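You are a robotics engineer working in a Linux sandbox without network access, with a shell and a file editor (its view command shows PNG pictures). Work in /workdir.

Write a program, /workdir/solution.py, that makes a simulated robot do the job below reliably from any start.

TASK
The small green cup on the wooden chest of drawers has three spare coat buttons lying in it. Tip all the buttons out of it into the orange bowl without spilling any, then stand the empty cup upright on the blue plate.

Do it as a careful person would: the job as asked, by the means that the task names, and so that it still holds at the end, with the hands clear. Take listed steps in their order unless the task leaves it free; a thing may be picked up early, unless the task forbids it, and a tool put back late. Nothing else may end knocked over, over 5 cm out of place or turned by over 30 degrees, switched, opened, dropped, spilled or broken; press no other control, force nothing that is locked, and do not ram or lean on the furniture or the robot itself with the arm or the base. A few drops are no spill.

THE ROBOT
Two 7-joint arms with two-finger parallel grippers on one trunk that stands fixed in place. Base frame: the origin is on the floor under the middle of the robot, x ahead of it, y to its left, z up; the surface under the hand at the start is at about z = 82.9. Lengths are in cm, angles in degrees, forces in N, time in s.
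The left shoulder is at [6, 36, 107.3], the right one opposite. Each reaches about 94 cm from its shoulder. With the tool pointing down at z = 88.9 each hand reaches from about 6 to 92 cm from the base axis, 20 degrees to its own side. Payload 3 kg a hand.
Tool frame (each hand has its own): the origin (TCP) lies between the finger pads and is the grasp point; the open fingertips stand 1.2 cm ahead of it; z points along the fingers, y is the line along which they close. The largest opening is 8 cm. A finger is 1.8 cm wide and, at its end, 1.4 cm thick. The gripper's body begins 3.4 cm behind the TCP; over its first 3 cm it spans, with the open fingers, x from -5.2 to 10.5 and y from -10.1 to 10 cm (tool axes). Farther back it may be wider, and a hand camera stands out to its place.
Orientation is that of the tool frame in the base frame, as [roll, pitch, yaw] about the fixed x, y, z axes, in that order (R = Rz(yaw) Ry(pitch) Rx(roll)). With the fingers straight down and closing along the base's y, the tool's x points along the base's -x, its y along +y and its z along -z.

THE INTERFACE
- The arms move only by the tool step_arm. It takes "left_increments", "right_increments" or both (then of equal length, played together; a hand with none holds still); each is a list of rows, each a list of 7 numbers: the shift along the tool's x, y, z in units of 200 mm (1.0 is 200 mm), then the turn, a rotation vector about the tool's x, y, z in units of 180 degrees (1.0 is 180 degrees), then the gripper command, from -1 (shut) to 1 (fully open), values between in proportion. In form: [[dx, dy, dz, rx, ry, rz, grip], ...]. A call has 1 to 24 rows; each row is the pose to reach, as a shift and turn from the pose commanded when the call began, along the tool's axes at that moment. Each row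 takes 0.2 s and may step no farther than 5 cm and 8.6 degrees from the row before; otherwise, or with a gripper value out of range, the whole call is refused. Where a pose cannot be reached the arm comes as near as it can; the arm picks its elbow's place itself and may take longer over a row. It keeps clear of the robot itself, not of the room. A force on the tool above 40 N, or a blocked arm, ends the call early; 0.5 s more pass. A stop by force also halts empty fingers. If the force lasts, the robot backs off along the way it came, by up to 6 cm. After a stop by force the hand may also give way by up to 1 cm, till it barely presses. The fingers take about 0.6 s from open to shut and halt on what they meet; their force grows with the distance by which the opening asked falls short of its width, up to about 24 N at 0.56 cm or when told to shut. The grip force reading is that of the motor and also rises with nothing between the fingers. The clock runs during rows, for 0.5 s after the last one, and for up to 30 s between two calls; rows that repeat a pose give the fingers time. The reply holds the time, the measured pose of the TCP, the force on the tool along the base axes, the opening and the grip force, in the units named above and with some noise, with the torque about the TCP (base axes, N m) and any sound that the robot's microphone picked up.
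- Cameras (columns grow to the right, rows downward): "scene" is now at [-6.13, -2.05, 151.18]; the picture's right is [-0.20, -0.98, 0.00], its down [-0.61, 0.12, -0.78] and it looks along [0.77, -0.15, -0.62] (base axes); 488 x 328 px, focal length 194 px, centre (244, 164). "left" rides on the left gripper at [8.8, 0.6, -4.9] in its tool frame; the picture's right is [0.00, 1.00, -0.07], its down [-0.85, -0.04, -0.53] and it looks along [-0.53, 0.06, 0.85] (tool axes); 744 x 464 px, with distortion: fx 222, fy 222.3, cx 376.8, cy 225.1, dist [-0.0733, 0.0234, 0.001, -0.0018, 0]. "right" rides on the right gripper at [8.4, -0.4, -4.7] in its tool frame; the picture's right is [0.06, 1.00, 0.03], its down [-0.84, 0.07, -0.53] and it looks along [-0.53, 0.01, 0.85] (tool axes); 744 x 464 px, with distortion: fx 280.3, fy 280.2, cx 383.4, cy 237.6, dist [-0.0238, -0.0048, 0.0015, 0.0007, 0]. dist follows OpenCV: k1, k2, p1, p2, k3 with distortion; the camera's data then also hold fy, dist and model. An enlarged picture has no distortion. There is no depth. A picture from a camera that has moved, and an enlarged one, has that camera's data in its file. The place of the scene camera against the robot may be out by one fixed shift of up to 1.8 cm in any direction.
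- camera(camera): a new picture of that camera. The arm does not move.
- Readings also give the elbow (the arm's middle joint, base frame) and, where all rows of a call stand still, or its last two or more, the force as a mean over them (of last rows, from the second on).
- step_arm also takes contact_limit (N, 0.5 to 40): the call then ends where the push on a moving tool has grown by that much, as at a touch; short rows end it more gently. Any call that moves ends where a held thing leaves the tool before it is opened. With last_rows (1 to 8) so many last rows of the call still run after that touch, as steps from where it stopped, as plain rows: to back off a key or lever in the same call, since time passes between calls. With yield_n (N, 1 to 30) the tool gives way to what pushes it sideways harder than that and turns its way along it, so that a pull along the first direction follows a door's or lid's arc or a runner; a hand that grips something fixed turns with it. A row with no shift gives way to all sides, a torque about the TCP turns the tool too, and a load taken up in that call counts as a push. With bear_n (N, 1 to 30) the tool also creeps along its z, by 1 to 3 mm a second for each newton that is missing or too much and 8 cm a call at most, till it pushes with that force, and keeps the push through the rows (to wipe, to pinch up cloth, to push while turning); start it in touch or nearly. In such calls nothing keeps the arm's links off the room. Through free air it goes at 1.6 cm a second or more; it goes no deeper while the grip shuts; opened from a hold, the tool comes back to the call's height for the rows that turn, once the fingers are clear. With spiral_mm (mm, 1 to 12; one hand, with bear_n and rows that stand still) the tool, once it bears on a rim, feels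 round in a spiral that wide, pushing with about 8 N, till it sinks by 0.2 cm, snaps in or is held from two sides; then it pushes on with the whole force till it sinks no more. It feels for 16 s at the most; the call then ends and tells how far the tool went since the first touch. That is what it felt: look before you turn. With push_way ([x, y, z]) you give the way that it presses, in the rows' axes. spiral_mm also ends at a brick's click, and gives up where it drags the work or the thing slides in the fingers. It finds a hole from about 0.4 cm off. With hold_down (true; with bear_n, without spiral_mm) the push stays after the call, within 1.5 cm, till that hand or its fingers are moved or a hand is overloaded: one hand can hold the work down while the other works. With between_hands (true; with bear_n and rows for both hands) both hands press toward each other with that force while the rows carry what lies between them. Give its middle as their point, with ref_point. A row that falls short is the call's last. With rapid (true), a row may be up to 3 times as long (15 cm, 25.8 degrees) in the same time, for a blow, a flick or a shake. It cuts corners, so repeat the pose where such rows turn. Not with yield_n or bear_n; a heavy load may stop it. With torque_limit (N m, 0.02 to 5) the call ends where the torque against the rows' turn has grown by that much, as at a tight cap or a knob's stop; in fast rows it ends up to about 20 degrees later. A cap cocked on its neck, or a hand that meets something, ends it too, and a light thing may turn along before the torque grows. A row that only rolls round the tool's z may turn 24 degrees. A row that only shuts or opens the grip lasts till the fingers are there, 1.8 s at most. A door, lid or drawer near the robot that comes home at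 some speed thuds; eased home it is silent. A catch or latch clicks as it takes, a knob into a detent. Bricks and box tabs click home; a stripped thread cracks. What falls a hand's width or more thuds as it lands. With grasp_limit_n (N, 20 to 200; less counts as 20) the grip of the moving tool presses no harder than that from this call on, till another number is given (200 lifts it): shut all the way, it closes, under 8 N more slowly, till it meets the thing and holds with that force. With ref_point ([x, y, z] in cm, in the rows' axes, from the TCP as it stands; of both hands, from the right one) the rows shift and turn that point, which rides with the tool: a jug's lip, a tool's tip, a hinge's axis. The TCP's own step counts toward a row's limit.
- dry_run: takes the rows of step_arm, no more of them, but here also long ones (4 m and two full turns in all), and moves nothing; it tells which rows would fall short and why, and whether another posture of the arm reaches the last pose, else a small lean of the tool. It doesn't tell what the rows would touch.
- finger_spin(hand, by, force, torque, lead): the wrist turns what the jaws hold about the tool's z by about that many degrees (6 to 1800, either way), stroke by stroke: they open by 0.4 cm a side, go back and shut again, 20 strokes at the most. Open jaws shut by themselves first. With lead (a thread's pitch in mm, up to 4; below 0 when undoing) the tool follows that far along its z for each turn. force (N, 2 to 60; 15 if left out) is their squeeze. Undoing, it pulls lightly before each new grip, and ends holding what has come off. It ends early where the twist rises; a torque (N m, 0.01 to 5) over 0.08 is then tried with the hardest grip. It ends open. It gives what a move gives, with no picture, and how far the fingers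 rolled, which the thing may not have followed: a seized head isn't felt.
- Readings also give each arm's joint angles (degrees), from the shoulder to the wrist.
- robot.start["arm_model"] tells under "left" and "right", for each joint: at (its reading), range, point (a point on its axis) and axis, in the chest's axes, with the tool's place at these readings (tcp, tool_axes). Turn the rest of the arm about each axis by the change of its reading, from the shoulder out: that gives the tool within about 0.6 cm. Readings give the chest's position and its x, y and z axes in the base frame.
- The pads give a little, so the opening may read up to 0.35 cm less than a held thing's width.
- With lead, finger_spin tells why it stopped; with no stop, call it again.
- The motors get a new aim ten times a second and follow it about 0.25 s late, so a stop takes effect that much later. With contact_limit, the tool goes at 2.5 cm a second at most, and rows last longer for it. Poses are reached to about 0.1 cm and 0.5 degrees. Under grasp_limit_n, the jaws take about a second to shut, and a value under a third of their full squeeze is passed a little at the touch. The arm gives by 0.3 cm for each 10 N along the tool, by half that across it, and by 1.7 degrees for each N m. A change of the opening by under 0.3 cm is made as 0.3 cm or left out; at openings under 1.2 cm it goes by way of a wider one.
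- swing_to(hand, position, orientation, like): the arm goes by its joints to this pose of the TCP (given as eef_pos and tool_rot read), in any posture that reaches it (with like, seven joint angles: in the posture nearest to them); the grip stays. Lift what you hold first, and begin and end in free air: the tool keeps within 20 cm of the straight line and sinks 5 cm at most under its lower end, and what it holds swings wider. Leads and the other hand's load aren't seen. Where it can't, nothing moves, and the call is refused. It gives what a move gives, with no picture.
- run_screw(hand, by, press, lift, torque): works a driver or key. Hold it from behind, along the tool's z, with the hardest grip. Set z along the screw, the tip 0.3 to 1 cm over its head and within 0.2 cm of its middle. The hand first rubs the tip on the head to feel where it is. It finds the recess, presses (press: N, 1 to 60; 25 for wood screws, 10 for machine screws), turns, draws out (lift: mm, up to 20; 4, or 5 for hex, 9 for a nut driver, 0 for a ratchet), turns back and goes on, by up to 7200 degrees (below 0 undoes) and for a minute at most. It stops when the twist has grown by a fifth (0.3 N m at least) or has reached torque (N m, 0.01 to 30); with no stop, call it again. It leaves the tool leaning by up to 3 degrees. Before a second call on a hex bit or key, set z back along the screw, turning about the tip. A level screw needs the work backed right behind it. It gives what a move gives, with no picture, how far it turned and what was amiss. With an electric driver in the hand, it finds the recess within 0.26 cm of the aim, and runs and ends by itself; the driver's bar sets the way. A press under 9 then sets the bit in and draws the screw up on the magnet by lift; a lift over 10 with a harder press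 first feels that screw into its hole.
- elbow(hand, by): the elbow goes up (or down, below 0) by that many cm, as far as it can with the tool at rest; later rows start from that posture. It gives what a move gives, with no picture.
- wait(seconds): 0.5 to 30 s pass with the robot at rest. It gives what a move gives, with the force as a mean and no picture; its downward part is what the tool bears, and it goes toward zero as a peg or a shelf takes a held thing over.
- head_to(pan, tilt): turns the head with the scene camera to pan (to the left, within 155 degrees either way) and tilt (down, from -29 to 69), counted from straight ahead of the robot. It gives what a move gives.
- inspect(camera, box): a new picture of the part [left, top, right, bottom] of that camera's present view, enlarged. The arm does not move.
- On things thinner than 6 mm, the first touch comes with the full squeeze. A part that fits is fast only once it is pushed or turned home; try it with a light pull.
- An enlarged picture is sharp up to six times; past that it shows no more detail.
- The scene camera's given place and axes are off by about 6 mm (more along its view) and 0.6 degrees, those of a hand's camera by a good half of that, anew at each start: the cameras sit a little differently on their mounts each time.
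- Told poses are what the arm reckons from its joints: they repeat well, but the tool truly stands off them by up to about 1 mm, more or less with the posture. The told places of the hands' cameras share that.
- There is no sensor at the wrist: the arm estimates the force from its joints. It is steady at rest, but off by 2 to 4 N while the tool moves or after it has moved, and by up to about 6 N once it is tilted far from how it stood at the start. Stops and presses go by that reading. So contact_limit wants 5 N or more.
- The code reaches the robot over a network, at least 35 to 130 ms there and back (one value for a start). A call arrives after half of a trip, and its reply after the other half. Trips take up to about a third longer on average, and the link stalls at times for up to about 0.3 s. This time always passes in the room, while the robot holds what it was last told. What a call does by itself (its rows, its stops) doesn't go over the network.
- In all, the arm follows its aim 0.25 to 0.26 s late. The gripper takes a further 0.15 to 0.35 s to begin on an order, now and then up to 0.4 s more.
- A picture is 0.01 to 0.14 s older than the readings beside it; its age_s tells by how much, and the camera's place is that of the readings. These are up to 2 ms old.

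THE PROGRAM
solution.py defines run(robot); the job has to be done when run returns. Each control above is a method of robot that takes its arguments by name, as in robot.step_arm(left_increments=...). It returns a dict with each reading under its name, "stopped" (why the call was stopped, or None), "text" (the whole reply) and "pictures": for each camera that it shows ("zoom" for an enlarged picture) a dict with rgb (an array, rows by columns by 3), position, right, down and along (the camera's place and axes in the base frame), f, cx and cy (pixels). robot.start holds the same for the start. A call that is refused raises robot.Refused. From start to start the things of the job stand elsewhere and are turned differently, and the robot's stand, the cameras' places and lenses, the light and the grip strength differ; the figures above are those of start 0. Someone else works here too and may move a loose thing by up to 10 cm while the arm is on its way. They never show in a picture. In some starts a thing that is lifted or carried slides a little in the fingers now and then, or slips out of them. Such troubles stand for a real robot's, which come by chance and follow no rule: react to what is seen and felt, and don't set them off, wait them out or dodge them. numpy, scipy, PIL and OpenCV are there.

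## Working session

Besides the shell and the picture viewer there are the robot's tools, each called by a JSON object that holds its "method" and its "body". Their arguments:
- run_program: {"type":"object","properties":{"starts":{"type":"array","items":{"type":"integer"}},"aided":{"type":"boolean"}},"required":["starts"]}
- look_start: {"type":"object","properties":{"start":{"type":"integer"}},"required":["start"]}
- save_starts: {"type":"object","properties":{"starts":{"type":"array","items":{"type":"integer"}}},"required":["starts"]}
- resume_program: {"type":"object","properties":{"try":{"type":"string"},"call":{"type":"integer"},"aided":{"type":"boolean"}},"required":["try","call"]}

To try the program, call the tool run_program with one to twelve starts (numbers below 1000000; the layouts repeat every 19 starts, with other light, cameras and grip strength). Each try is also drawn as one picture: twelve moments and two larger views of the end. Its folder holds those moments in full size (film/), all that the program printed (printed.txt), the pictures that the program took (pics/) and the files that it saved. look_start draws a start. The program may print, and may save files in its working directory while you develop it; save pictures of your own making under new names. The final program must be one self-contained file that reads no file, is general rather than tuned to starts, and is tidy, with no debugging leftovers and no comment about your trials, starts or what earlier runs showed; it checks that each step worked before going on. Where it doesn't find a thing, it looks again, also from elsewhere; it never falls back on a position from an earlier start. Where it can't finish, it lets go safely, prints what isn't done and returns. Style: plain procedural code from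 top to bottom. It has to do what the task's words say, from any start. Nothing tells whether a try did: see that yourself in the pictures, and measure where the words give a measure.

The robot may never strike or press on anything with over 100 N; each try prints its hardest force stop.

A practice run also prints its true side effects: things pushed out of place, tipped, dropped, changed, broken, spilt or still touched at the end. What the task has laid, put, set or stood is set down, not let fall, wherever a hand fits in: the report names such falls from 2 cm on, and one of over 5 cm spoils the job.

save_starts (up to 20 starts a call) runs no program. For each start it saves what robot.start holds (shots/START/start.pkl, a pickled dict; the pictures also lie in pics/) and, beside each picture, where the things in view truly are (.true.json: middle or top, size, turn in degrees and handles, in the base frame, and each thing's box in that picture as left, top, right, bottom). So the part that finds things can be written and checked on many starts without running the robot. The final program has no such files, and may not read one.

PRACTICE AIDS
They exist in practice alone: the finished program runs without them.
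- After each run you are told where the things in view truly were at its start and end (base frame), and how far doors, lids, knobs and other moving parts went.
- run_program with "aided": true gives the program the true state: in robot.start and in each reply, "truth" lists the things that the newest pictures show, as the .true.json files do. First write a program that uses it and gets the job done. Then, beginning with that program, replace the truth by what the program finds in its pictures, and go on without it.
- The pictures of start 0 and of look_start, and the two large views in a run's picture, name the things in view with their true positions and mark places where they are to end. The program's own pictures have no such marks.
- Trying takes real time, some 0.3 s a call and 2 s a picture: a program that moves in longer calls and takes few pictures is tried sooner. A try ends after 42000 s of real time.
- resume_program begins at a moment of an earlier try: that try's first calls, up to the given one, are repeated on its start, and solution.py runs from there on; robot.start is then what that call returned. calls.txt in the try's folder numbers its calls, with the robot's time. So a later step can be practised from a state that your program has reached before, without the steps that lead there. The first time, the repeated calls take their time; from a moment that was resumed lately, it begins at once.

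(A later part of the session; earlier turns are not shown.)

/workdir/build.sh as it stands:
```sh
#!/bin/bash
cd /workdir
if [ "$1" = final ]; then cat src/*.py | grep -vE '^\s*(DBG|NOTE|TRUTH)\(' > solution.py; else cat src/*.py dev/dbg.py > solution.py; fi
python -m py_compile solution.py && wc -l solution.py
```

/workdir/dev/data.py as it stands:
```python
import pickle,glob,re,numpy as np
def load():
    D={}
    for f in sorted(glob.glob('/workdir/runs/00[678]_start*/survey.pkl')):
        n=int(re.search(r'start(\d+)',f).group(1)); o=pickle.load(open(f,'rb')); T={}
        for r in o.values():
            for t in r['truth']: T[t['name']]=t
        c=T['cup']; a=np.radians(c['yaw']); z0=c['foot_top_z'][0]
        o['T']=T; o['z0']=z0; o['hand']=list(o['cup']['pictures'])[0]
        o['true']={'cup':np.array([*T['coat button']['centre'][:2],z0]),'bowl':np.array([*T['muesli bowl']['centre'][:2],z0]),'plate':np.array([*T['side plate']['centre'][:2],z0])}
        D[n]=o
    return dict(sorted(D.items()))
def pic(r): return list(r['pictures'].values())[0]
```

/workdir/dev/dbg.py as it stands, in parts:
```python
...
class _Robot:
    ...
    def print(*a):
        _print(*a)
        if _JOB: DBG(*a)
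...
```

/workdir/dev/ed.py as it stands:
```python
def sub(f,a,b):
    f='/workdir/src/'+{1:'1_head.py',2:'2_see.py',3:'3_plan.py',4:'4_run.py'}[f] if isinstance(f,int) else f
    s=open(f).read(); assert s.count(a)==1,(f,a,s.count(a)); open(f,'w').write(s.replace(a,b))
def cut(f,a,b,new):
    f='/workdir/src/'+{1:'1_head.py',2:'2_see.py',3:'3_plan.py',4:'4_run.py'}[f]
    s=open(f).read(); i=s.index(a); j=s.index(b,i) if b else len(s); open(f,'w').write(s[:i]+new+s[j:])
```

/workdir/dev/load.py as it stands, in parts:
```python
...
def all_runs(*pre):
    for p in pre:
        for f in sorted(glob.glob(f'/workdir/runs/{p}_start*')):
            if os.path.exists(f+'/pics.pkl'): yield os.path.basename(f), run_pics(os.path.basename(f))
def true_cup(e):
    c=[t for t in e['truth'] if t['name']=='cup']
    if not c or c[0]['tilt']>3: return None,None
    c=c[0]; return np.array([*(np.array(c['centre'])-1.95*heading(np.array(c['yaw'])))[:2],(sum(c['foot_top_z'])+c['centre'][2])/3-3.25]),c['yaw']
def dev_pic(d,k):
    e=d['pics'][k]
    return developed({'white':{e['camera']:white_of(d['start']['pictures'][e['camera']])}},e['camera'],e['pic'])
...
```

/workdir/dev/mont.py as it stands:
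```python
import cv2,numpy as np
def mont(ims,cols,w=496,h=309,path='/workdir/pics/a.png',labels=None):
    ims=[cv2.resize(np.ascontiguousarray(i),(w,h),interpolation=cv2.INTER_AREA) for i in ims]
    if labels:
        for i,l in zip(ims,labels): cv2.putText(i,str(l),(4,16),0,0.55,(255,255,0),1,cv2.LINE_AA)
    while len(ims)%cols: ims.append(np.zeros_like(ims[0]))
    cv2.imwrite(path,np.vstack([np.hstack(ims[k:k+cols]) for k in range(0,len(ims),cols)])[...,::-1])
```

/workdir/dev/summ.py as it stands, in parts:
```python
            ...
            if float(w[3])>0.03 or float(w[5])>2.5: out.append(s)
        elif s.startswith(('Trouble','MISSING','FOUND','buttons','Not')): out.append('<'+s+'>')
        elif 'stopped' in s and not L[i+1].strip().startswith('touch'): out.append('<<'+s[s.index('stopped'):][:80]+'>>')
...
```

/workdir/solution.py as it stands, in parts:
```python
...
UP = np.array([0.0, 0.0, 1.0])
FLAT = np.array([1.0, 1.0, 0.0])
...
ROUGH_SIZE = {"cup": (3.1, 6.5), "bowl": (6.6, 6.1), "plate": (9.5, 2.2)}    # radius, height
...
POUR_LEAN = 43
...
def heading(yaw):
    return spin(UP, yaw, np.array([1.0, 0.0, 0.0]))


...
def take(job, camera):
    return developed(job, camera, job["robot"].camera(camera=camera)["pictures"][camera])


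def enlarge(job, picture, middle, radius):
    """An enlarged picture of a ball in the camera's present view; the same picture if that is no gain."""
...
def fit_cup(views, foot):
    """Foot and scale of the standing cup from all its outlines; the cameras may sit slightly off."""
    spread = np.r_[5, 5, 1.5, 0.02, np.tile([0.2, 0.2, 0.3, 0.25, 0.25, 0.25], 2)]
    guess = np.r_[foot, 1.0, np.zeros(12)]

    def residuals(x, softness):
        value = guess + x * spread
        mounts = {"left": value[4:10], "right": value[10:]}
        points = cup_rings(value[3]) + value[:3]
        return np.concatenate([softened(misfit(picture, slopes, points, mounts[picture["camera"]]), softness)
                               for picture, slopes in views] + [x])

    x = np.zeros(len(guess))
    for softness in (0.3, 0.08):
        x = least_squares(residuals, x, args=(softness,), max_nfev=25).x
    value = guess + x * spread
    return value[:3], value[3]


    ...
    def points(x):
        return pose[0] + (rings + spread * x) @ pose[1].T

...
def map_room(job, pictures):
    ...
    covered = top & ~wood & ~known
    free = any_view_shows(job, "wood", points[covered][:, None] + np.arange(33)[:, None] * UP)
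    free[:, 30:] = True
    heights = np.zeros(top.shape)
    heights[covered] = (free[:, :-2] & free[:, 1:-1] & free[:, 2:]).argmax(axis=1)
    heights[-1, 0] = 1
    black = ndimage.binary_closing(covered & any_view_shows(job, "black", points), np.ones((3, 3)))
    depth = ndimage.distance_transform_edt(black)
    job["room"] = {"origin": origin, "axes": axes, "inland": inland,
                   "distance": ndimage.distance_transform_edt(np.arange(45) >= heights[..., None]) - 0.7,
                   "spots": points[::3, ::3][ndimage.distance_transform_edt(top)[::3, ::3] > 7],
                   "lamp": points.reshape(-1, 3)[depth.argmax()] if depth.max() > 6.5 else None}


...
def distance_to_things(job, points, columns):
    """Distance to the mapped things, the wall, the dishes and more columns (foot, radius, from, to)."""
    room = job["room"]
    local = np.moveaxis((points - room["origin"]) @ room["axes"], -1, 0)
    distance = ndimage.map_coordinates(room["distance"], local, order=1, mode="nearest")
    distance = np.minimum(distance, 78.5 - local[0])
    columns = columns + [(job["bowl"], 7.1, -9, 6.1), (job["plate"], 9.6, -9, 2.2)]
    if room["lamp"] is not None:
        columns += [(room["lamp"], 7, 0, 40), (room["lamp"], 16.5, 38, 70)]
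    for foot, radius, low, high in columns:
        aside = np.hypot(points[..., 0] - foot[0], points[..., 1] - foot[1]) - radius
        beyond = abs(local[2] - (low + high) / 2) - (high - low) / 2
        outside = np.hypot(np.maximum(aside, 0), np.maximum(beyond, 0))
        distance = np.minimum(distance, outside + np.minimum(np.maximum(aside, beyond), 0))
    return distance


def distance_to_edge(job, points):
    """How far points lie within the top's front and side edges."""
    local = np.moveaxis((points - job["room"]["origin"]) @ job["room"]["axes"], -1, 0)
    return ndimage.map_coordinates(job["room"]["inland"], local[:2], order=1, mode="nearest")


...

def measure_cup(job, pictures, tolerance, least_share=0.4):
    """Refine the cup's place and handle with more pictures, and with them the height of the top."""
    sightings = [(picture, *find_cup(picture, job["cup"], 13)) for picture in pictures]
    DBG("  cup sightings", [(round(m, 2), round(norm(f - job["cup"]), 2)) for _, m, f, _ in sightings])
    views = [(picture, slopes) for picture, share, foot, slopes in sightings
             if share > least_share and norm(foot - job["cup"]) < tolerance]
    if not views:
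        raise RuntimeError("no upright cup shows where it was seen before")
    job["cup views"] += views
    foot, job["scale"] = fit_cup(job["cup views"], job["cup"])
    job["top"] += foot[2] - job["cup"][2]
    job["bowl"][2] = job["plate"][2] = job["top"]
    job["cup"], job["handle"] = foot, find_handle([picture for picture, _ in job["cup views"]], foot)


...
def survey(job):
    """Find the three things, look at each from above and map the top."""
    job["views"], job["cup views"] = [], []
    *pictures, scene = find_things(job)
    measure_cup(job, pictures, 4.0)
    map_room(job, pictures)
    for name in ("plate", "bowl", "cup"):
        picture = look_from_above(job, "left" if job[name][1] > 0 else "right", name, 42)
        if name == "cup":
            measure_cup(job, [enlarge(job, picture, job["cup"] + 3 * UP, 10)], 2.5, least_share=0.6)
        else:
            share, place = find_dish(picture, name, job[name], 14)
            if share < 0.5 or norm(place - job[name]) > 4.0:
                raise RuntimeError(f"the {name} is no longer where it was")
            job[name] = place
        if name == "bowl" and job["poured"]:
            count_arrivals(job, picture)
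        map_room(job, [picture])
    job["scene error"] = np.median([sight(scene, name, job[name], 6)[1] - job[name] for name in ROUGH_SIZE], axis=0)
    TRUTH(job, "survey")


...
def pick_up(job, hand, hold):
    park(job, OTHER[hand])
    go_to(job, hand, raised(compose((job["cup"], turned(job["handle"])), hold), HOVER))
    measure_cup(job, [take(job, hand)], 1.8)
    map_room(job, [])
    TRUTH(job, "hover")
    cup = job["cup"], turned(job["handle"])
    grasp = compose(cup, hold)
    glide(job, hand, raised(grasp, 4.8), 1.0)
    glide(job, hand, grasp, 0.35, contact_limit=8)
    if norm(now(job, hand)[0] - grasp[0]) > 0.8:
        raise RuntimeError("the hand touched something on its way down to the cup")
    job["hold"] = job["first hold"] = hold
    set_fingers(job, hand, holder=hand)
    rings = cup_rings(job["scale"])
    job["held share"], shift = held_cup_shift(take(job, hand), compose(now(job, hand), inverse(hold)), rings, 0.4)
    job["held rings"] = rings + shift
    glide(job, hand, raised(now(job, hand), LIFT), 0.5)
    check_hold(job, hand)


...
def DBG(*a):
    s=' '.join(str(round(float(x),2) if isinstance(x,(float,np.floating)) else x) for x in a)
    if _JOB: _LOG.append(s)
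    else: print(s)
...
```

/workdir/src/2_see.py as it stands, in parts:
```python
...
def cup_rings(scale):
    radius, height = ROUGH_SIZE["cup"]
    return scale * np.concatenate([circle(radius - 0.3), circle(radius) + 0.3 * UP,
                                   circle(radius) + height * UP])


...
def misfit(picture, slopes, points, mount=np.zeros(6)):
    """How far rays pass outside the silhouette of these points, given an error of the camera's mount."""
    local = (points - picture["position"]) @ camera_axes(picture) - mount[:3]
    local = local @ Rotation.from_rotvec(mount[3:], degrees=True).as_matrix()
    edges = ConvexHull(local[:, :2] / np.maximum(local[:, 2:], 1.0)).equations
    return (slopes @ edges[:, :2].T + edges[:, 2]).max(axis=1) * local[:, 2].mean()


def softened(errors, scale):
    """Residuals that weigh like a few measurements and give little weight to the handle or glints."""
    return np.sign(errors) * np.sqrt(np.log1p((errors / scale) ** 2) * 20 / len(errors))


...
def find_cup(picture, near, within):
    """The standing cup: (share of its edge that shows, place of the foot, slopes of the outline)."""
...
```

View /workdir/pics/b.png

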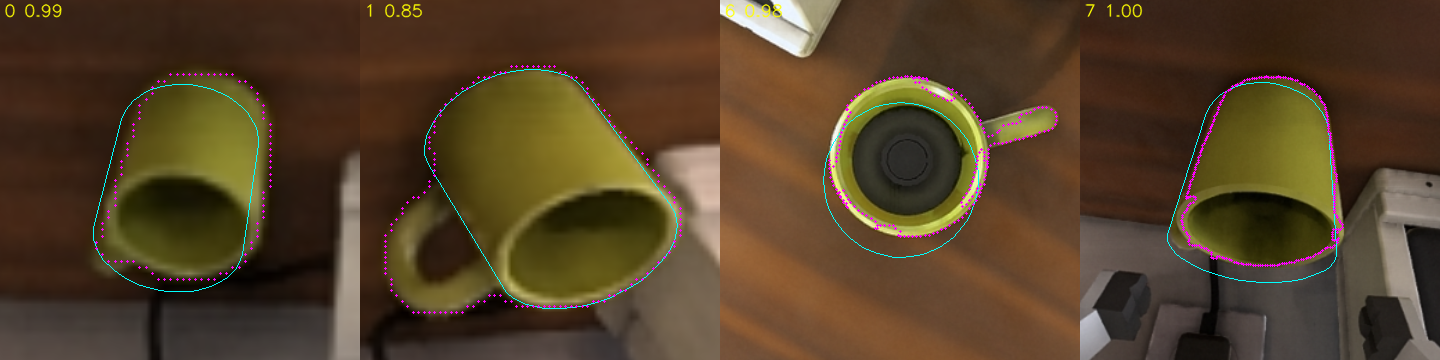

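View /workdir/pics/a.png

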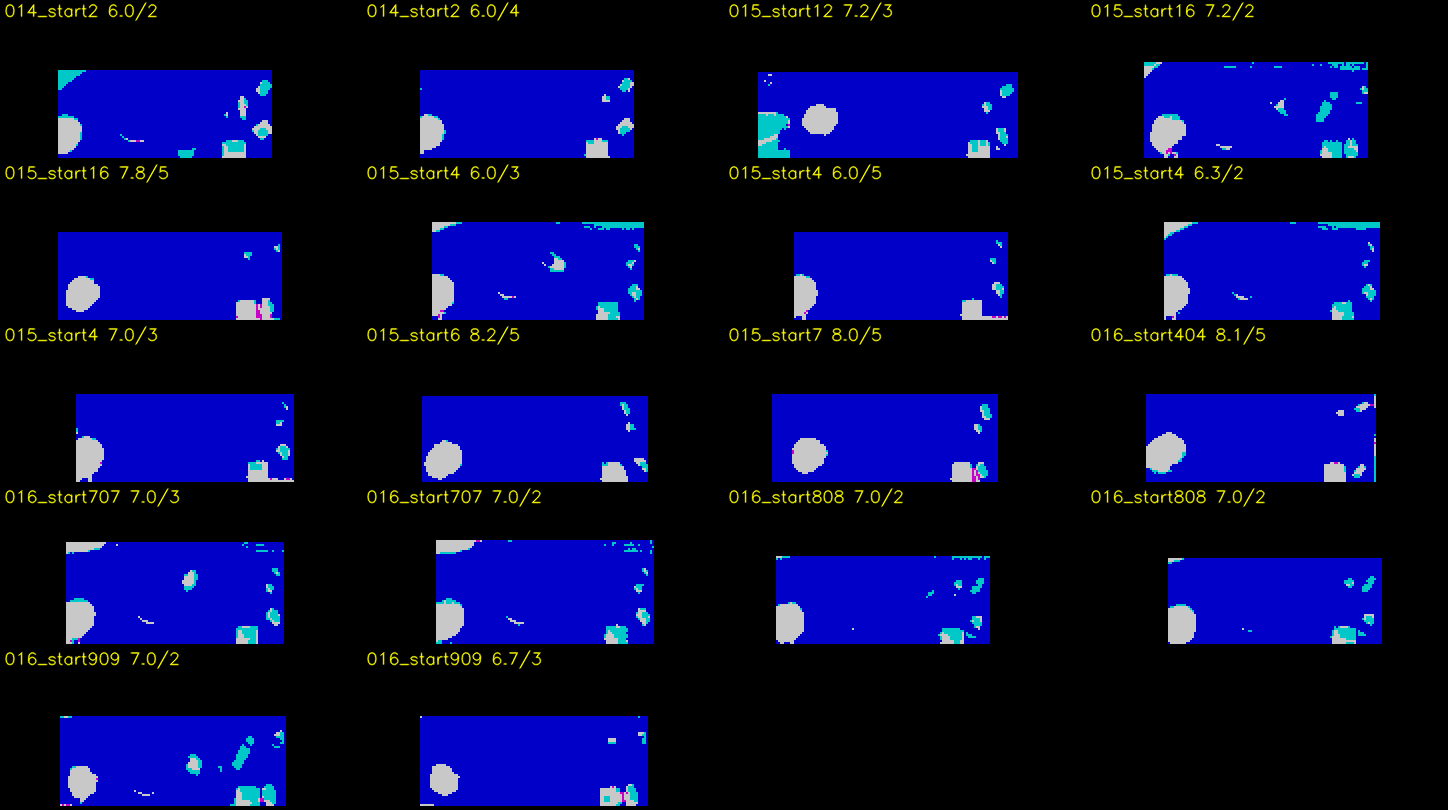

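```bash
cd /workdir/dev && cat > t21.py <<'E'
from load import *
import load; load.DBG=lambda *a:0
S=[]; sizes=set()
for r,d in all_runs(*sys.argv[1:]):
    P=d['pics']
    for t in P[0]['truth'] or []:
        if t['name'] in('cup','muesli bowl','side plate'): sizes.add((t['name'],*t['size']))
    for k in [k for k,e in enumerate(P) if e['kind']=='inspect' and e['stack'][1]=='survey']:
        if k+1>=len(P) or 'pick_up' not in P[k+1]['stack']: continue
        a=max(i for i in range(k) if 'find_things' in P[i]['stack'])-2
        c,yaw=true_cup(P[k-1])
        ids=[a,a+1]+[i for i in range(a+3,k-1) if P[i]['kind']=='camera']+[k,k+1]; V=[]
        for i in ids:
            p=dev_pic(d,i); s,f,sl=find_cup(p,P[k+1]['job']['cup'],13)
            V.append(({x:y for x,y in p.items() if x not in('rgb','red','yellow','light','green')},sl,s,norm(f-c)))
        S.append((r,c,V,P[k+1]['readings']))
print(sizes); pickle.dump(S,open('/tmp/S.pkl','wb')); print(len(S))
E
python t21.py 014 015 016; nproc
```

```text
{('cup', 10.1, 6.2, 6.5), ('muesli bowl', 14.0, 13.3, 6.1), ('side plate', 19.0, 19.0, 2.2)}
54
2
```

```bash
cd /workdir/dev && cat > t22.py <<'E'
from load import *
S=pickle.load(open('/tmp/S.pkl','rb'))
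def fit(views,foot,sc,tr,tz,ro,blur=0.0,fix=False,w=1.0):
    spread=np.r_[(1e-3,)*3 if fix else (5,5,1.5),sc,np.tile([tr,tr,tz,ro,ro,ro],2)]; guess=np.r_[foot,1.0,np.zeros(12)]
    def res(x,soft):
        v=guess+x*spread; m={'left':v[4:10],'right':v[10:]}; pts=cup_rings(v[3])+v[:3]
        return np.concatenate([w*softened(misfit(p,s,pts,m[p['camera']])-blur*norm(foot-p['position'])/p['f'],soft) for p,s,*_ in views]+[x])
    x=np.zeros(16)
    for soft in (0.3,0.08): x=least_squares(res,x,args=(soft,),max_nfev=25).x
    return guess+x*spread
def test(name,extra,**k):
    E=[]
    for r,c,V,_ in S:
        V=[v for v in (V if extra else V[:2]+V[-2:]) if v[2]>0.4 and v[3]<3]
        v=fit(V,np.r_[c[:2]+.3,82.6],**k); E.append(np.r_[v[:3]-c,v[3]-1])
    E=np.array(E); print(name,extra,k,'mean',E.mean(0),'sd',E.std(0),'max',abs(E).max(0),flush=True)
if sys.argv[1]=='m':
    M=[]
    for r,c,V,_ in S:
        V=[v for v in V if v[2]>0.4 and v[3]<3]; v=fit(V,c,0.001,.6,.6,.7,fix=True); M.append(v[4:10] if V[-1][0]['camera']=='left' else v[10:])
    print(np.mean(M,0),np.std(M,0)); print([[round(v[2],1) for v in V[2:-2]] for _,_,V,_ in S])
else:
    for a in sys.argv[1:]: eval('test("",'+a+')')
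E
(python t22.py m; python t22.py '0,sc=.02,tr=.2,tz=.3,ro=.25' '1,sc=.02,tr=.2,tz=.3,ro=.25') > /tmp/a.txt & python t22.py '0,sc=.007,tr=.2,tz=.3,ro=.35' '1,sc=.007,tr=.2,tz=.3,ro=.35' '1,sc=.007,tr=.2,tz=.3,ro=.35,blur=.5' > /tmp/b.txt; wait; cat /tmp/a.txt /tmp/b.txt
```

```text
[ 0.15  0.07  0.05  0.06 -0.12  0.02] [0.2  0.35 0.41 0.31 0.26 0.39]
[[0.9, 0.7], [0.0, 0.9], [0.0, 0.6], [0.0, 0.9], [0.0, 0.9], [0.8, 0.9], [0.7, 0.9], [0.7, 0.9], [0.9, 0.9], [0.8, 0.9], [0.9, 0.5], [0.0, 0.9], [0.9, 0.7], [1.0, 0.9], [0.5, 1.0], [0.0, 0.9], [1.0, 0.9], [0.9, 1.0], [0.0, 0.8], [0.3, 0.9], [0.0, 0.9], [0.9, 0.7], [0.6, 0.9], [0.5, 0.9], [0.0, 0.9], [0.0, 0.9], [0.2, 1.0], [0.8, 1.0], [0.8, 0.9], [0.8, 0.9], [0.5, 0.9], [0.4, 0.9], [0.9, 0.9], [0.7, 0.9], [0.9, 1.0], [1.0, 1.0], [0.5, 0.9], [1.0, 0.5], [0.4, 1.0], [0.0, 0.9], [0.5, 0.9], [0.7, 0.9], [0.7, 1.0], [1.0, 0.5], [0.0, 0.9], [0.8, 0.9], [0.0, 1.0], [0.9, 0.7], [0.0, 0.9], [0.4, 0.9], [0.4, 0.9], [0.5, 0.9], [0.9, 0.9], [0.9, 0.9]]Traceback (most recent call last):
  File "/workdir/dev/t22.py", line 23, in <module>
    for a in sys.argv[1:]: eval('test("",'+a+')')
                           ~~~~^^^^^^^^^^^^^^^^^^
  File "<string>", line 1, in <module>
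  File "/workdir/dev/t22.py", line 16, in test
    E=np.array(E); print(name,extra,k,'mean',E.mean(0),'sd',E.std(0),'max',abs(E).max(0),flush=True)
                   ~~~~~^^^^^^^^^^^^^^^^^^^^^^^^^^^^^^^^^^^^^^^^^^^^^^^^^^^^^^^^^^^^^^^^^^^^^^^^^^^^
TypeError: print() got an unexpected keyword argument 'flush'
Traceback (most recent call last):
  File "/workdir/dev/t22.py", line 23, in <module>
    for a in sys.argv[1:]: eval('test("",'+a+')')
                           ~~~~^^^^^^^^^^^^^^^^^^
  File "<string>", line 1, in <module>
  File "/workdir/dev/t22.py", line 16, in test
    E=np.array(E); print(name,extra,k,'mean',E.mean(0),'sd',E.std(0),'max',abs(E).max(0),flush=True)
                   ~~~~~^^^^^^^^^^^^^^^^^^^^^^^^^^^^^^^^^^^^^^^^^^^^^^^^^^^^^^^^^^^^^^^^^^^^^^^^^^^^
TypeError: print() got an unexpected keyword argument 'flush'
```

```bash
cd /workdir/dev && sed -i 's/,flush=True//' t22.py && export OMP_NUM_THREADS=1 && (python t22.py '0,sc=.02,tr=.2,tz=.3,ro=.25' '1,sc=.02,tr=.2,tz=.3,ro=.25' '1,sc=.007,tr=.3,tz=.35,ro=.33,blur=.3,w=1.5' '0,sc=.007,tr=.3,tz=.35,ro=.33,blur=.3') > /tmp/a.txt & cd /workdir/dev; sleep 1; OMP_NUM_THREADS=1 python t22.py '0,sc=.007,tr=.3,tz=.35,ro=.33' '1,sc=.007,tr=.3,tz=.35,ro=.33' '1,sc=.007,tr=.3,tz=.35,ro=.33,blur=.3' '1,sc=.007,tr=.3,tz=.35,ro=.33,w=.6' > /tmp/b.txt; wait; cat /tmp/a.txt /tmp/b.txt
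```

```text
 0 {'sc': 0.02, 'tr': 0.2, 'tz': 0.3, 'ro': 0.25} mean [0.05 0.08 0.06 0.  ] sd [0.16 0.13 0.34 0.01] max [0.74 0.34 1.04 0.05]
 1 {'sc': 0.02, 'tr': 0.2, 'tz': 0.3, 'ro': 0.25} mean [ 0.02  0.1   0.08 -0.  ] sd [0.13 0.12 0.25 0.01] max [0.57 0.3  0.61 0.03]
 1 {'sc': 0.007, 'tr': 0.3, 'tz': 0.35, 'ro': 0.33, 'blur': 0.3, 'w': 1.5} mean [-0.    0.08  0.14 -0.01] sd [0.14 0.14 0.27 0.01] max [0.52 0.3  0.73 0.04]
 0 {'sc': 0.007, 'tr': 0.3, 'tz': 0.35, 'ro': 0.33, 'blur': 0.3} mean [ 0.05  0.08  0.09 -0.  ] sd [0.16 0.14 0.33 0.  ] max [0.7  0.35 1.19 0.02]
 0 {'sc': 0.007, 'tr': 0.3, 'tz': 0.35, 'ro': 0.33} mean [0.02 0.07 0.13 0.  ] sd [0.16 0.13 0.33 0.  ] max [0.69 0.3  1.3  0.01]
 1 {'sc': 0.007, 'tr': 0.3, 'tz': 0.35, 'ro': 0.33} mean [-0.    0.09  0.11 -0.  ] sd [0.13 0.12 0.23 0.01] max [0.54 0.29 0.54 0.02]
 1 {'sc': 0.007, 'tr': 0.3, 'tz': 0.35, 'ro': 0.33, 'blur': 0.3} mean [ 0.03  0.1   0.08 -0.01] sd [0.13 0.13 0.23 0.01] max [0.56 0.31 0.52 0.02]
 1 {'sc': 0.007, 'tr': 0.3, 'tz': 0.35, 'ro': 0.33, 'w': 0.6} mean [ 0.02  0.1   0.07 -0.  ] sd [0.12 0.12 0.23 0.  ] max [0.57 0.3  0.58 0.01]
```

```bash
cd /workdir/dev && cat > e4.py <<'E'
from ed import *
sub(2,'np.r_[5, 5, 1.5, 0.02, np.tile([0.2, 0.2, 0.3, 0.25, 0.25, 0.25], 2)]','np.r_[5, 5, 1.5, 0.012, np.full(12, 0.33)]')
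sub(2,'''    job["room"] = {"origin"''','''    if depth.max() > 5.5:    # the wide black foot of a table lamp, whose shade the map cannot show
        job["lamp"] = points.reshape(-1, 3)[depth.argmax()]
    job["room"] = {"origin"''')
sub(2,''' > 7],
                   "lamp": points.reshape(-1, 3)[depth.argmax()] if depth.max() > 6.5 else None}''',''' > 7]}''')
sub(3,'''    if room["lamp"] is not None:
        columns += [(room["lamp"], 7, 0, 40), (room["lamp"], 16.5, 38, 70)]''','''    if "lamp" in job:
        columns += [(job["lamp"], 7, 0, 40), (job["lamp"], 17, 38, 70)]''')
cut(4,'def measure_cup(','    job["cup views"] += views','''def cup_views(job, pictures, tolerance, least_share):
    """The pictures that show an upright cup near its known place, each with the cup's outline."""
    sightings = [(picture, *find_cup(picture, job["cup"], 13)) for picture in pictures]
    DBG("  cup sightings", [(round(m, 2), round(norm(f - job["cup"]), 2)) for _, m, f, _ in sightings])
    return [(picture, slopes) for picture, share, foot, slopes in sightings
            if share > least_share and norm(foot - job["cup"]) < tolerance]


def measure_cup(job, views):
    """Refine the cup's place and handle with more views, and with them the height of the top."""
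    if not views:
        raise RuntimeError("no upright cup shows where it was seen before")
''')
sub(4,'measure_cup(job, pictures, 4.0)','measure_cup(job, cup_views(job, pictures, 4.0, 0.4))')
sub(4,'measure_cup(job, [enlarge(job, picture, job["cup"] + 3 * UP, 10)], 2.5, least_share=0.6)','measure_cup(job, cup_views(job, [enlarge(job, picture, job["cup"] + 3 * UP, 10)], 2.5, 0.6))')
sub(4,'''            job[name] = place
        if name == "bowl"''','''            job[name] = place
            job["cup views"] += cup_views(job, [picture], 3.0, 0.5)
        if name == "bowl"''')
sub(4,'measure_cup(job, [take(job, hand)], 1.8)','measure_cup(job, cup_views(job, [take(job, hand)], 2.0, 0.4))')
E
python e4.py; cat > fake.py <<'E'

_pick=pick_up
def pick_up(job,hand,hold):
    _pick(job,hand,hold)
    rng=np.random.default_rng(int(abs(job['cup'][0])*1000)); job['handovers']=0
    if abs(np.degrees(np.arcsin(-hold[1][2,0]))-POUR_LEAN)>1 and not job['poured']: return
    for name in ('bowl','plate'):
        for _ in range(200):
            p=job[name]+rng.uniform(3,10)*heading(np.array(rng.uniform(0,360))); r=ROUGH_SIZE[name][0]
            far=dict(job,**{name:job[name]+500*FLAT})
            if distance_to_edge(job,p[None])[0]>r and distance_to_things(far,p[None],[(job['cup'],6,-9,7)])[0]>r+1 and norm(p[:2])<norm(job[name][:2])+3:
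                print('FAKE',name,p-job[name]); job[name]=p; break
E
cd .. && ./build.sh && cat dev/fake.py >> solution.py; sed -i "s/'buttons','Not'/'buttons','Not','FAKE'/" dev/summ.py
```

```text
1225 solution.py
```

{"method": "run_program", "body": {"starts": [0,1,2,6,11,12,14,303], "aided": true}}

```text
start 0: the program ran to its end; ended at 632 s after 382 calls; force stops 0; side effects: none; picture: runs/017_start0/film.png
truly, at the start (base frame, cm): cup middle [75.7, 4.4, 86.2], turned -82.0 degrees; muesli bowl middle [88.8, -9.0, 86.0], turned -175.0 degrees; side plate middle [65.9, -26.2, 84.0], turned -33.0 degrees; hall table lamp middle [85.2, -55.0, 115.4], turned -149.0 degrees; hand cream bottle middle [70.3, 21.8, 88.2], turned 121.0 degrees; earphone case middle [66.1, 30.7, 84.0], turned 153.0 degrees
truly, at the end (base frame, cm): cup middle [77.8, 3.1, 86.2], turned -75.0 degrees; muesli bowl middle [88.8, -9.0, 86.0], turned -175.0 degrees; coat button middle [76.8, 3.6, 83.7], turned 137.0 degrees; coat button middle [78.7, 4.9, 84.2], turned 74.0 degrees; coat button middle [78.7, 5.1, 83.7], turned -85.0 degrees; side plate middle [65.9, -26.2, 84.0], turned -33.0 degrees; earphone case middle [66.1, 30.7, 84.0], turned 153.0 degrees
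truly, parts that move: top left pine drawer slides from 0 (shut) to 314 (open) mm: 0 at the start, 0 to 0 on the way, 0 at the end; top right pine drawer slides from 0 (shut) to 314 (open) mm: 0 at the start, 0 to 0 on the way, 0 at the end
FAKE bowl [-6.96 -2.11  0.  ]
FAKE plate [3.14 0.03 0.  ]
Trouble: it found no way there; nothing moved
FAKE bowl [-7.02 -4.72  0.  ]
FAKE plate [-1.26 -4.89  0.  ]
Trouble: it found no way there; nothing moved
FAKE bowl [-4.89  0.71  0.  ]
FAKE plate [1.38 3.89 0.  ]
Trouble: it found no way there; nothing moved
FAKE bowl [ 0.57 -4.45  0.  ]
FAKE plate [ 0.48 -5.57  0.  ]
Trouble: the cup is not between the fingers
FAKE bowl [ 1.73 -4.04  0.  ]
FAKE plate [2.85 2.25 0.  ]
Trouble: it found no way there; nothing moved
Trouble: the cup has slid in the fingers
FAKE bowl [0.65 4.8  0.  ]
FAKE plate [ 1.2  -2.76  0.  ]
Trouble: it found no way there; nothing moved
FAKE bowl [-0.23 -5.71  0.  ]
FAKE plate [-0.16  7.01  0.  ]
Trouble: it found no way there; nothing moved
Not done: the buttons have not been tipped into the bowl.
Not done: standing the cup on the plate.

start 1: the program ran to its end; ended at 179 s after 137 calls; force stops 0; side effects: none; picture: runs/017_start1/film.png
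truly, at the start (base frame, cm): cup middle [65.6, 16.3, 86.7], turned -23.0 degrees; muesli bowl middle [65.1, -1.2, 86.5], turned 5.0 degrees; coat button middle [63.9, 17.0, 85.3], turned -43.0 degrees; side plate middle [86.7, -25.1, 84.6], turned -102.0 degrees; hand cream bottle middle [72.0, 31.3, 88.7], turned 162.0 degrees; earphone case middle [62.2, 35.5, 84.5], turned 180.0 degrees; cordless phone middle [95.6, 22.5, 97.4], turned -89.0 degrees; travel adapter middle [87.0, 32.3, 84.6], turned -177.0 degrees
truly, at the end (base frame, cm): cup middle [88.7, -24.4, 87.2], turned 14.0 degrees; muesli bowl middle [65.1, -1.2, 86.5], turned 5.0 degrees; coat button middle [66.4, 0.8, 84.8], turned -116.0 degrees; coat button middle [66.4, -3.3, 84.3], turned -148.0 degrees; side plate middle [86.7, -25.1, 84.6], turned -102.0 degrees; earphone case middle [62.2, 35.5, 84.5], turned 180.0 degrees; hand cream bottle middle [72.0, 31.3, 88.7], turned 162.0 degrees
truly, parts that move: top left pine drawer slides from 0 (shut) to 314 (open) mm: -0 at the start, -0 to -0 on the way, -0 at the end; top right pine drawer slides from 0 (shut) to 314 (open) mm: 0 at the start, 0 to 0 on the way, 0 at the end
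FAKE bowl [ 0.43 -5.63  0.  ]
FAKE plate [-0.78 -6.35  0.  ]
Not sure: the cup was tipped out, but only 2 of 3 buttons show in the bowl.
Done: the cup stands upright on the plate.

start 2: the program ran to its end; ended at 106 s after 86 calls; force stops 0; side effects: none; picture: runs/017_start2/film.png
truly, at the start (base frame, cm): cup middle [71.9, -29.1, 85.2], turned 140.0 degrees; muesli bowl middle [73.8, -53.2, 85.0], turned -46.0 degrees; side plate middle [53.0, -67.0, 83.1], turned -107.0 degrees
truly, at the end (base frame, cm): cup middle [53.5, -65.7, 85.7], turned 46.0 degrees; muesli bowl middle [73.8, -53.2, 85.0], turned -46.0 degrees; coat button middle [74.8, -49.7, 83.5], turned -25.0 degrees; coat button middle [73.6, -51.6, 82.8], turned -68.0 degrees; coat button middle [72.0, -51.4, 83.1], turned 22.0 degrees; side plate middle [53.0, -67.0, 83.1], turned -107.0 degrees
truly, parts that move: top left pine drawer slides from 0 (shut) to 314 (open) mm: 0 at the start, 0 to 0 on the way, 0 at the end; top right pine drawer slides from 0 (shut) to 314 (open) mm: 0 at the start, 0 to 0 on the way, 0 at the end
FAKE bowl [-1.04  8.55  0.  ]
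FAKE plate [-0.56  4.28  0.  ]
Done: all 3 buttons lie in the bowl.
Done: the cup stands upright on the plate.

start 6: the program ran to its end; ended at 121 s after 89 calls; force stops 0; side effects: none; picture: runs/017_start6/film.png
truly, at the start (base frame, cm): cup middle [81.6, 7.0, 86.4], turned 22.0 degrees; muesli bowl middle [62.4, -23.1, 86.2], turned 170.0 degrees; side plate middle [86.7, -30.0, 84.2], turned -51.0 degrees; earphone case middle [67.4, 25.7, 85.2], turned -163.0 degrees
truly, at the end (base frame, cm): cup middle [88.5, -30.9, 86.9], turned -5.0 degrees; muesli bowl middle [62.4, -23.1, 86.2], turned 170.0 degrees; coat button middle [64.0, -25.0, 83.9], turned 76.0 degrees; coat button middle [60.8, -21.4, 83.9], turned 75.0 degrees; coat button middle [62.5, -23.1, 83.9], turned 22.0 degrees; side plate middle [86.7, -30.0, 84.2], turned -51.0 degrees
truly, parts that move: top left pine drawer slides from 0 (shut) to 314 (open) mm: 0 at the start, 0 to 0 on the way, 0 at the end; top right pine drawer slides from 0 (shut) to 314 (open) mm: 0 at the start, 0 to 0 on the way, 0 at the end
FAKE bowl [2.49 5.71 0.  ]
FAKE plate [-8.8  -2.52  0.  ]
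Done: all 3 buttons lie in the bowl.
Done: the cup stands upright on the plate.

start 11: the program ran to its end; ended at 479 s after 310 calls; force stops 0; side effects: none; picture: runs/017_start11/film.png
truly, at the start (base frame, cm): cup middle [69.0, 14.8, 85.4], turned 79.0 degrees; muesli bowl middle [92.7, -3.9, 85.2], turned -40.0 degrees; coat button middle [68.6, 13.0, 84.0], turned 59.0 degrees; side plate middle [70.6, -30.3, 83.3], turned -45.0 degrees; hand cream bottle middle [71.3, 25.0, 87.4], turned -133.0 degrees
truly, at the end (base frame, cm): cup middle [71.9, -0.8, 85.4], turned 119.0 degrees; muesli bowl middle [92.7, -3.9, 85.2], turned -40.0 degrees; coat button middle [73.2, -2.4, 84.0], turned 100.0 degrees; coat button middle [72.9, -2.4, 83.0], turned 99.0 degrees; side plate middle [70.6, -30.3, 83.3], turned -45.0 degrees
truly, parts that move: top left pine drawer slides from 0 (shut) to 314 (open) mm: 0 at the start, 0 to 0 on the way, 0 at the end; top right pine drawer slides from 0 (shut) to 314 (open) mm: 0 at the start, 0 to 0 on the way, 0 at the end
FAKE bowl [-0.31  8.    0.  ]
FAKE plate [-0.44  7.29  0.  ]
FAKE bowl [-3.48 -2.74  0.  ]
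FAKE plate [ 1.13 -3.77  0.  ]
Trouble: it found no way there; nothing moved
FAKE bowl [-0.05 -4.89  0.  ]
FAKE plate [1.43 4.1  0.  ]
Trouble: it found no way there; nothing moved
FAKE bowl [-6.13 -7.39  0.  ]
FAKE plate [0.41 3.81 0.  ]
Trouble: it found no way there; nothing moved
FAKE bowl [-1.04 -6.01  0.  ]
FAKE plate [3.21 6.06 0.  ]
Trouble: it found no way there; nothing moved
FAKE bowl [-0.99  8.02  0.  ]
FAKE plate [0.32 6.27 0.  ]
FAKE bowl [-2.8  -6.44  0.  ]
FAKE plate [3.99 6.09 0.  ]
Trouble: it found no way there; nothing moved
FAKE bowl [-7.44 -1.39  0.  ]
FAKE plate [1.5  8.96 0.  ]
Trouble: it found no way there; nothing moved
FAKE bowl [-1.82  8.79  0.  ]
FAKE plate [3.06 3.48 0.  ]
Not done: the buttons have not been tipped into the bowl.
Not done: standing the cup on the plate.

start 12: the program ran to its end; ended at 268 s after 175 calls; force stops 0; side effects: none; picture: runs/017_start12/film.png
truly, at the start (base frame, cm): cup middle [75.9, 4.2, 85.3], turned 106.0 degrees; muesli bowl middle [91.6, -17.2, 85.1], turned 174.0 degrees; coat button middle [76.5, 2.4, 83.9], turned 86.0 degrees; side plate middle [61.8, -24.7, 83.1], turned 81.0 degrees; hand cream bottle middle [75.6, 18.8, 87.2], turned 120.0 degrees; hall table lamp middle [74.4, -64.4, 114.6], turned -164.0 degrees; earphone case middle [68.1, 29.1, 83.0], turned 110.0 degrees
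truly, at the end (base frame, cm): cup middle [61.8, -25.4, 85.8], turned -167.0 degrees; muesli bowl middle [91.6, -17.2, 85.1], turned 174.0 degrees; side plate middle [61.8, -24.7, 83.1], turned 81.0 degrees; hall table lamp middle [74.4, -64.4, 114.6], turned -164.0 degrees
truly, parts that move: top left pine drawer slides from 0 (shut) to 314 (open) mm: 0 at the start, 0 to 0 on the way, 0 at the end; top right pine drawer slides from 0 (shut) to 314 (open) mm: 0 at the start, 0 to 0 on the way, 0 at the end
FAKE bowl [-4.05  4.47  0.  ]
FAKE plate [3.7  3.24 0.  ]
Trouble: it found no way there; nothing moved
FAKE bowl [-7.66  0.73  0.  ]
FAKE plate [1.46 4.55 0.  ]
Trouble: the bowl is not in view
FAKE bowl [-6.54  6.25  0.  ]
FAKE plate [3.9  5.53 0.  ]
Done: all 3 buttons lie in the bowl.
Done: the cup stands upright on the plate.

start 14: the program ran to its end; ended at 488 s after 336 calls; force stops 0; side effects: none; picture: runs/017_start14/film.png
truly, at the start (base frame, cm): cup middle [68.4, 16.4, 85.0], turned 80.0 degrees; muesli bowl middle [87.6, -5.5, 84.8], turned -130.0 degrees; coat button middle [68.0, 14.6, 83.6], turned 60.0 degrees; side plate middle [70.1, -22.6, 82.8], turned -162.0 degrees
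truly, at the end (base frame, cm): cup middle [68.9, 16.4, 85.0], turned 81.0 degrees; muesli bowl middle [87.6, -5.5, 84.8], turned -130.0 degrees; coat button middle [67.3, 14.3, 83.0], turned 13.0 degrees; coat button middle [68.5, 14.2, 83.0], turned 48.0 degrees; coat button middle [70.0, 14.7, 82.6], turned 80.0 degrees; side plate middle [70.1, -22.6, 82.8], turned -162.0 degrees
truly, parts that move: top left pine drawer slides from 0 (shut) to 314 (open) mm: 39.1 at the start, 39.1 to 39.1 on the way, 39.1 at the end
FAKE bowl [ 1.77 -3.91  0.  ]
FAKE plate [-1.16 -6.33  0.  ]
Trouble: it found no way there; nothing moved
FAKE bowl [-2.75 -3.68  0.  ]
FAKE plate [-0.99 -2.97  0.  ]
Trouble: it found no way there; nothing moved
FAKE bowl [0.31 3.35 0.  ]
FAKE plate [2.67 2.05 0.  ]
Trouble: it found no way there; nothing moved
FAKE bowl [-5.24  8.38  0.  ]
FAKE plate [1.25 4.8  0.  ]
Trouble: it found no way there; nothing moved
FAKE bowl [-7.7  -1.68  0.  ]
FAKE plate [-1.8  -6.92  0.  ]
Trouble: it found no way there; nothing moved
FAKE bowl [-3.96  1.56  0.  ]
FAKE plate [-0.64 -3.94  0.  ]
Trouble: it found no way there; nothing moved
FAKE bowl [-0.5 -4.7  0. ]
FAKE plate [-0.94 -5.34  0.  ]
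Trouble: it found no way there; nothing moved
FAKE bowl [-8.61  3.29  0.  ]
FAKE plate [-1.83 -8.44  0.  ]
Trouble: it found no way there; nothing moved
FAKE bowl [-3.74  1.96  0.  ]
FAKE plate [2.56 1.89 0.  ]
Trouble: it found no way there; nothing moved
Not done: the buttons have not been tipped into the bowl.
Not done: standing the cup on the plate.

start 303: the program ran to its end; ended at 98 s after 72 calls; force stops 0; side effects: hall cup tipped; hall cup is still touched; picture: runs/017_start303/film.png
truly, at the start (base frame, cm): cup middle [75.0, 19.6, 86.0], turned 103.0 degrees; muesli bowl middle [84.2, 3.1, 85.8], turned -160.0 degrees; coat button middle [75.4, 17.8, 84.6], turned 83.0 degrees; side plate middle [77.4, -22.8, 83.9], turned 107.0 degrees; hand cream bottle middle [66.2, 30.0, 87.9], turned 161.0 degrees; earphone case middle [60.8, 36.2, 84.8], turned 180.0 degrees; hall table lamp middle [79.0, -51.7, 115.3], turned -158.0 degrees; cordless phone middle [93.6, 27.2, 96.3], turned -93.0 degrees
truly, at the end (base frame, cm): cup middle [73.6, 5.7, 107.0], turned -152.0 degrees; muesli bowl middle [84.2, 3.1, 85.8], turned -160.0 degrees; coat button middle [74.9, 6.2, 106.7], turned -118.0 degrees; side plate middle [77.4, -22.8, 83.9], turned 107.0 degrees; phone charger plug middle [100.1, 12.8, 93.3], turned -93.0 degrees; cordless phone middle [93.6, 27.2, 96.3], turned -93.0 degrees; hand cream bottle middle [66.2, 30.0, 87.9], turned 161.0 degrees; phone charger cord middle [97.9, 15.4, 84.9]; phone charger middle [94.3, 27.2, 90.8], turned -93.0 degrees; earphone case middle [60.8, 36.2, 84.8], turned 180.0 degrees
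truly, parts that move: top left pine drawer slides from 0 (shut) to 314 (open) mm: 0 at the start, 0 to 0 on the way, 0 at the end
FAKE bowl [-0.81  7.39  0.  ]
FAKE plate [-2.86 -7.71  0.  ]
Trouble: it found no way there; nothing moved
Trouble: it found no way there; nothing moved
Trouble: it found no way there; nothing moved
Not done: the buttons have not been tipped into the bowl.
Not done: standing the cup on the plate.
```

```bash
cd /workdir && for s in 0 14 303 11; do echo == $s; grep -m1 -B14 -A3 'found no way' runs/017_start$s/log.txt | grep -v 'held fit' | cut -c1-170; done; grep -c . runs/017_start303/calls.txt; tail -5 runs/017_start303/calls.txt
```

```text
== 0
  slide [0.18 0.23 0.05]
  err held [-0.15  0.1   0.56] hold [-0.21 -0.27  4.92] lean 43.0
      pic 11 camera left ['seems_moved', 'bring_over_bowl']
  recheck bowl left 0.37 0.6 7.34
      t 51.9 r [ 80.91 -10.41 109.37] w 6.21 23.6 F [ 2.  -0.9 -3.7] q [ 27  39  -1  67 -45  66  87] dq 1.0 
      t 55.0 r [ 77.96  -9.99 109.9 ] w 6.21 23.8 F [ 1.2  0.4 -4.1] q [ 25  37   1  65 -27  72 -10] dq 1.0 
      t 58.1 r [ 74.71  -7.71 111.33] w 6.21 23.5 F [ 0.5  1.2 -3.3] q [  23   35    3   63  -10   78 -108] dq 3.0 
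      t 59.4 r [ 74.15  -7.17 111.73] w 6.21 24.4 F [ 2.  -0.5 -3.8] q [  23   35    1   63   -6   79 -124] dq 1.0 
      pic 12 camera right ['look_from_above', 'find_again']
      pic 13 camera left ['find_again', 'bring_over_bowl']
      pic 14 camera scene ['find_again', 'bring_over_bowl']
FOUND AGAIN bowl [ 6.91  2.38 -0.  ]
  pour cost 4.72
Trouble: it found no way there; nothing moved
  stand cost 3.29 [75.37  6.25 83.34]
      t 62.5 r [ 74.37  -3.36 106.78] w 6.21 23.9 F [ 0.5  1.8 -3.4] q [ 25  28   1  85  -4  48 -74] dq 1.0 
      t 64.5 r [ 74.6   -0.57 103.26] w 6.21 24.2 F [-0.3  0.5 -0.8] q [ 28  30   1  92 -17  31 -26] dq 1.0 
== 14
  err held [-0.02  0.35 -0.04] hold [-0.32 -0.13  5.02] lean 43.0
FAKE bowl [ 1.77 -3.91  0.  ]
FAKE plate [-1.16 -6.33  0.  ]
  pour cost 4.5
      t 41.5 r [68.03 14.52 95.71] w 6.26 32.8 F [ 0.8 -0.6 -1.1] q [ 31  47   3  72  49  54 -96] dq 3.0 
      t 43.4 r [80.5   0.45 96.06] w 6.26 33.0 F [ 0.9  0.5 -0.3] q [ 25  47  -2  73  54  39 -82] dq 2.0 
      t 44.5 r [87.59 -7.63 96.18] w 6.23 32.5 F [-0.2  0.4 -1.5] q [ 18  53   0  66  45  30 -64] dq 0.0 
      t 46.1 r [89.31 -9.56 96.15] w 6.23 32.6 F [-0.1  1.4 -1.8] q [ 18  55  -2  62  44  30 -60] dq 2.0 
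      pic 10 camera right ['update_hold', 'check_hold']
  slide [ 0.08 -0.05  0.05]
  err held [ 0.25  0.14 -0.12] hold [-0.32 -0.13  5.02] lean 43.0
      pic 11 camera left ['seems_moved', 'bring_over_bowl']
  recheck bowl left 0.32 1.0 4.07
Trouble: it found no way there; nothing moved
  stand cost 2.95 [68.03 14.78 81.69]
      t 47.8 r [82.78 -2.08 94.51] w 6.26 33.6 F [ 1.2 -0.1 -1.4] q [ 20  50   2  72  50  34 -78] dq 2.0 
      t 49.1 r [74.6   7.15 92.3 ] w 6.26 32.6 F [ 1.4 -0.1 -2.4] q [ 26  48   2  75  53  43 -92] dq 2.0 
== 303
      pic 21 camera right ['update_hold', 'check_hold']
  slide [0.03 0.04 0.04]
  err held [ 0.14  0.18 -0.1 ] hold [-0.34  0.04  5.23] lean 43.0
      pic 22 camera left ['seems_moved', 'bring_over_bowl']
  recheck bowl left 0.67 0.38 7.7
      t 94.0 r [ 75.49   6.11 101.37] w 6.27 41.1 F [-0.9 -0.2 -0.9] q [ 29  42  -1  73  30  46 -97] dq 1.0 
      t 95.8 r [ 73.84   6.   106.59] w 6.27 41.1 F [ 0.6  0.7 -0.1] q [  30   41    0   62    7   63 -134] dq 0.0 
      t 97.2 r [ 72.91   5.86 109.74] w 6.27 41.4 F [-0.6  1.3 -1. ] q [  32   37    1   65   -6   63 -160] dq 1.0 
      pic 23 camera right ['look_from_above', 'find_again']
      pic 24 camera left ['find_again', 'bring_over_bowl']
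      pic 25 camera scene ['find_again', 'bring_over_bowl']
FOUND AGAIN bowl [ 0.59 -7.5   0.  ]
  pour cost 4.87
Trouble: it found no way there; nothing moved
  stand cost 1.22 [71.14 17.64 82.8 ]
Trouble: it found no way there; nothing moved
  stand cost 1.22 [71.14 17.64 82.8 ]
== 11
  slide [0.2  0.06 0.06]
  err held [0.14 0.03 0.14] hold [-0.34 -0.04  5.17] lean 43.0
FAKE bowl [-3.48 -2.74  0.  ]
FAKE plate [ 1.13 -3.77  0.  ]
  pour cost 4.53
      t 90.1 r [75.86  1.39 96.21] w 6.28 35.1 F [-2.6  0.8 -1.9] q [ 25  39   2  87  55  30 -82] dq 2.0 
      t 92.2 r [85.59 -4.63 96.64] w 6.28 35.3 F [-3.6  1.2 -1.6] q [ 20  50   0  70  44  29 -64] dq 1.0 
      t 93.2 r [89.02 -6.89 96.85] w 6.28 34.8 F [-3.8  1.1 -0.6] q [ 18  56   0  61  38  29 -55] dq 0.0 
      pic 21 camera right ['update_hold', 'check_hold']
  slide [0.22 0.08 0.07]
  err held [0.11 0.03 0.13] hold [-0.34 -0.04  5.17] lean 43.0
      pic 22 camera left ['seems_moved', 'bring_over_bowl']
  recheck bowl left 0.4 0.65 3.89
Trouble: it found no way there; nothing moved
  stand cost 4.7 [75.6   2.05 82.27]
      t 95.1 r [79.98 -1.12 96.49] w 6.28 35.3 F [-1.2  0.8 -2.7] q [ 24  43   0  81  53  29 -76] dq 0.0 
      t 96.1 r [75.43  1.7  95.49] w 6.28 34.7 F [-1.2  0.8 -1.2] q [ 25  39   2  88  56  29 -84] dq 2.0 
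69
65 95.8 s swing_to
66 97.2 s swing_to
67 97.3 s camera
68 97.5 s camera
69 97.6 s camera
```

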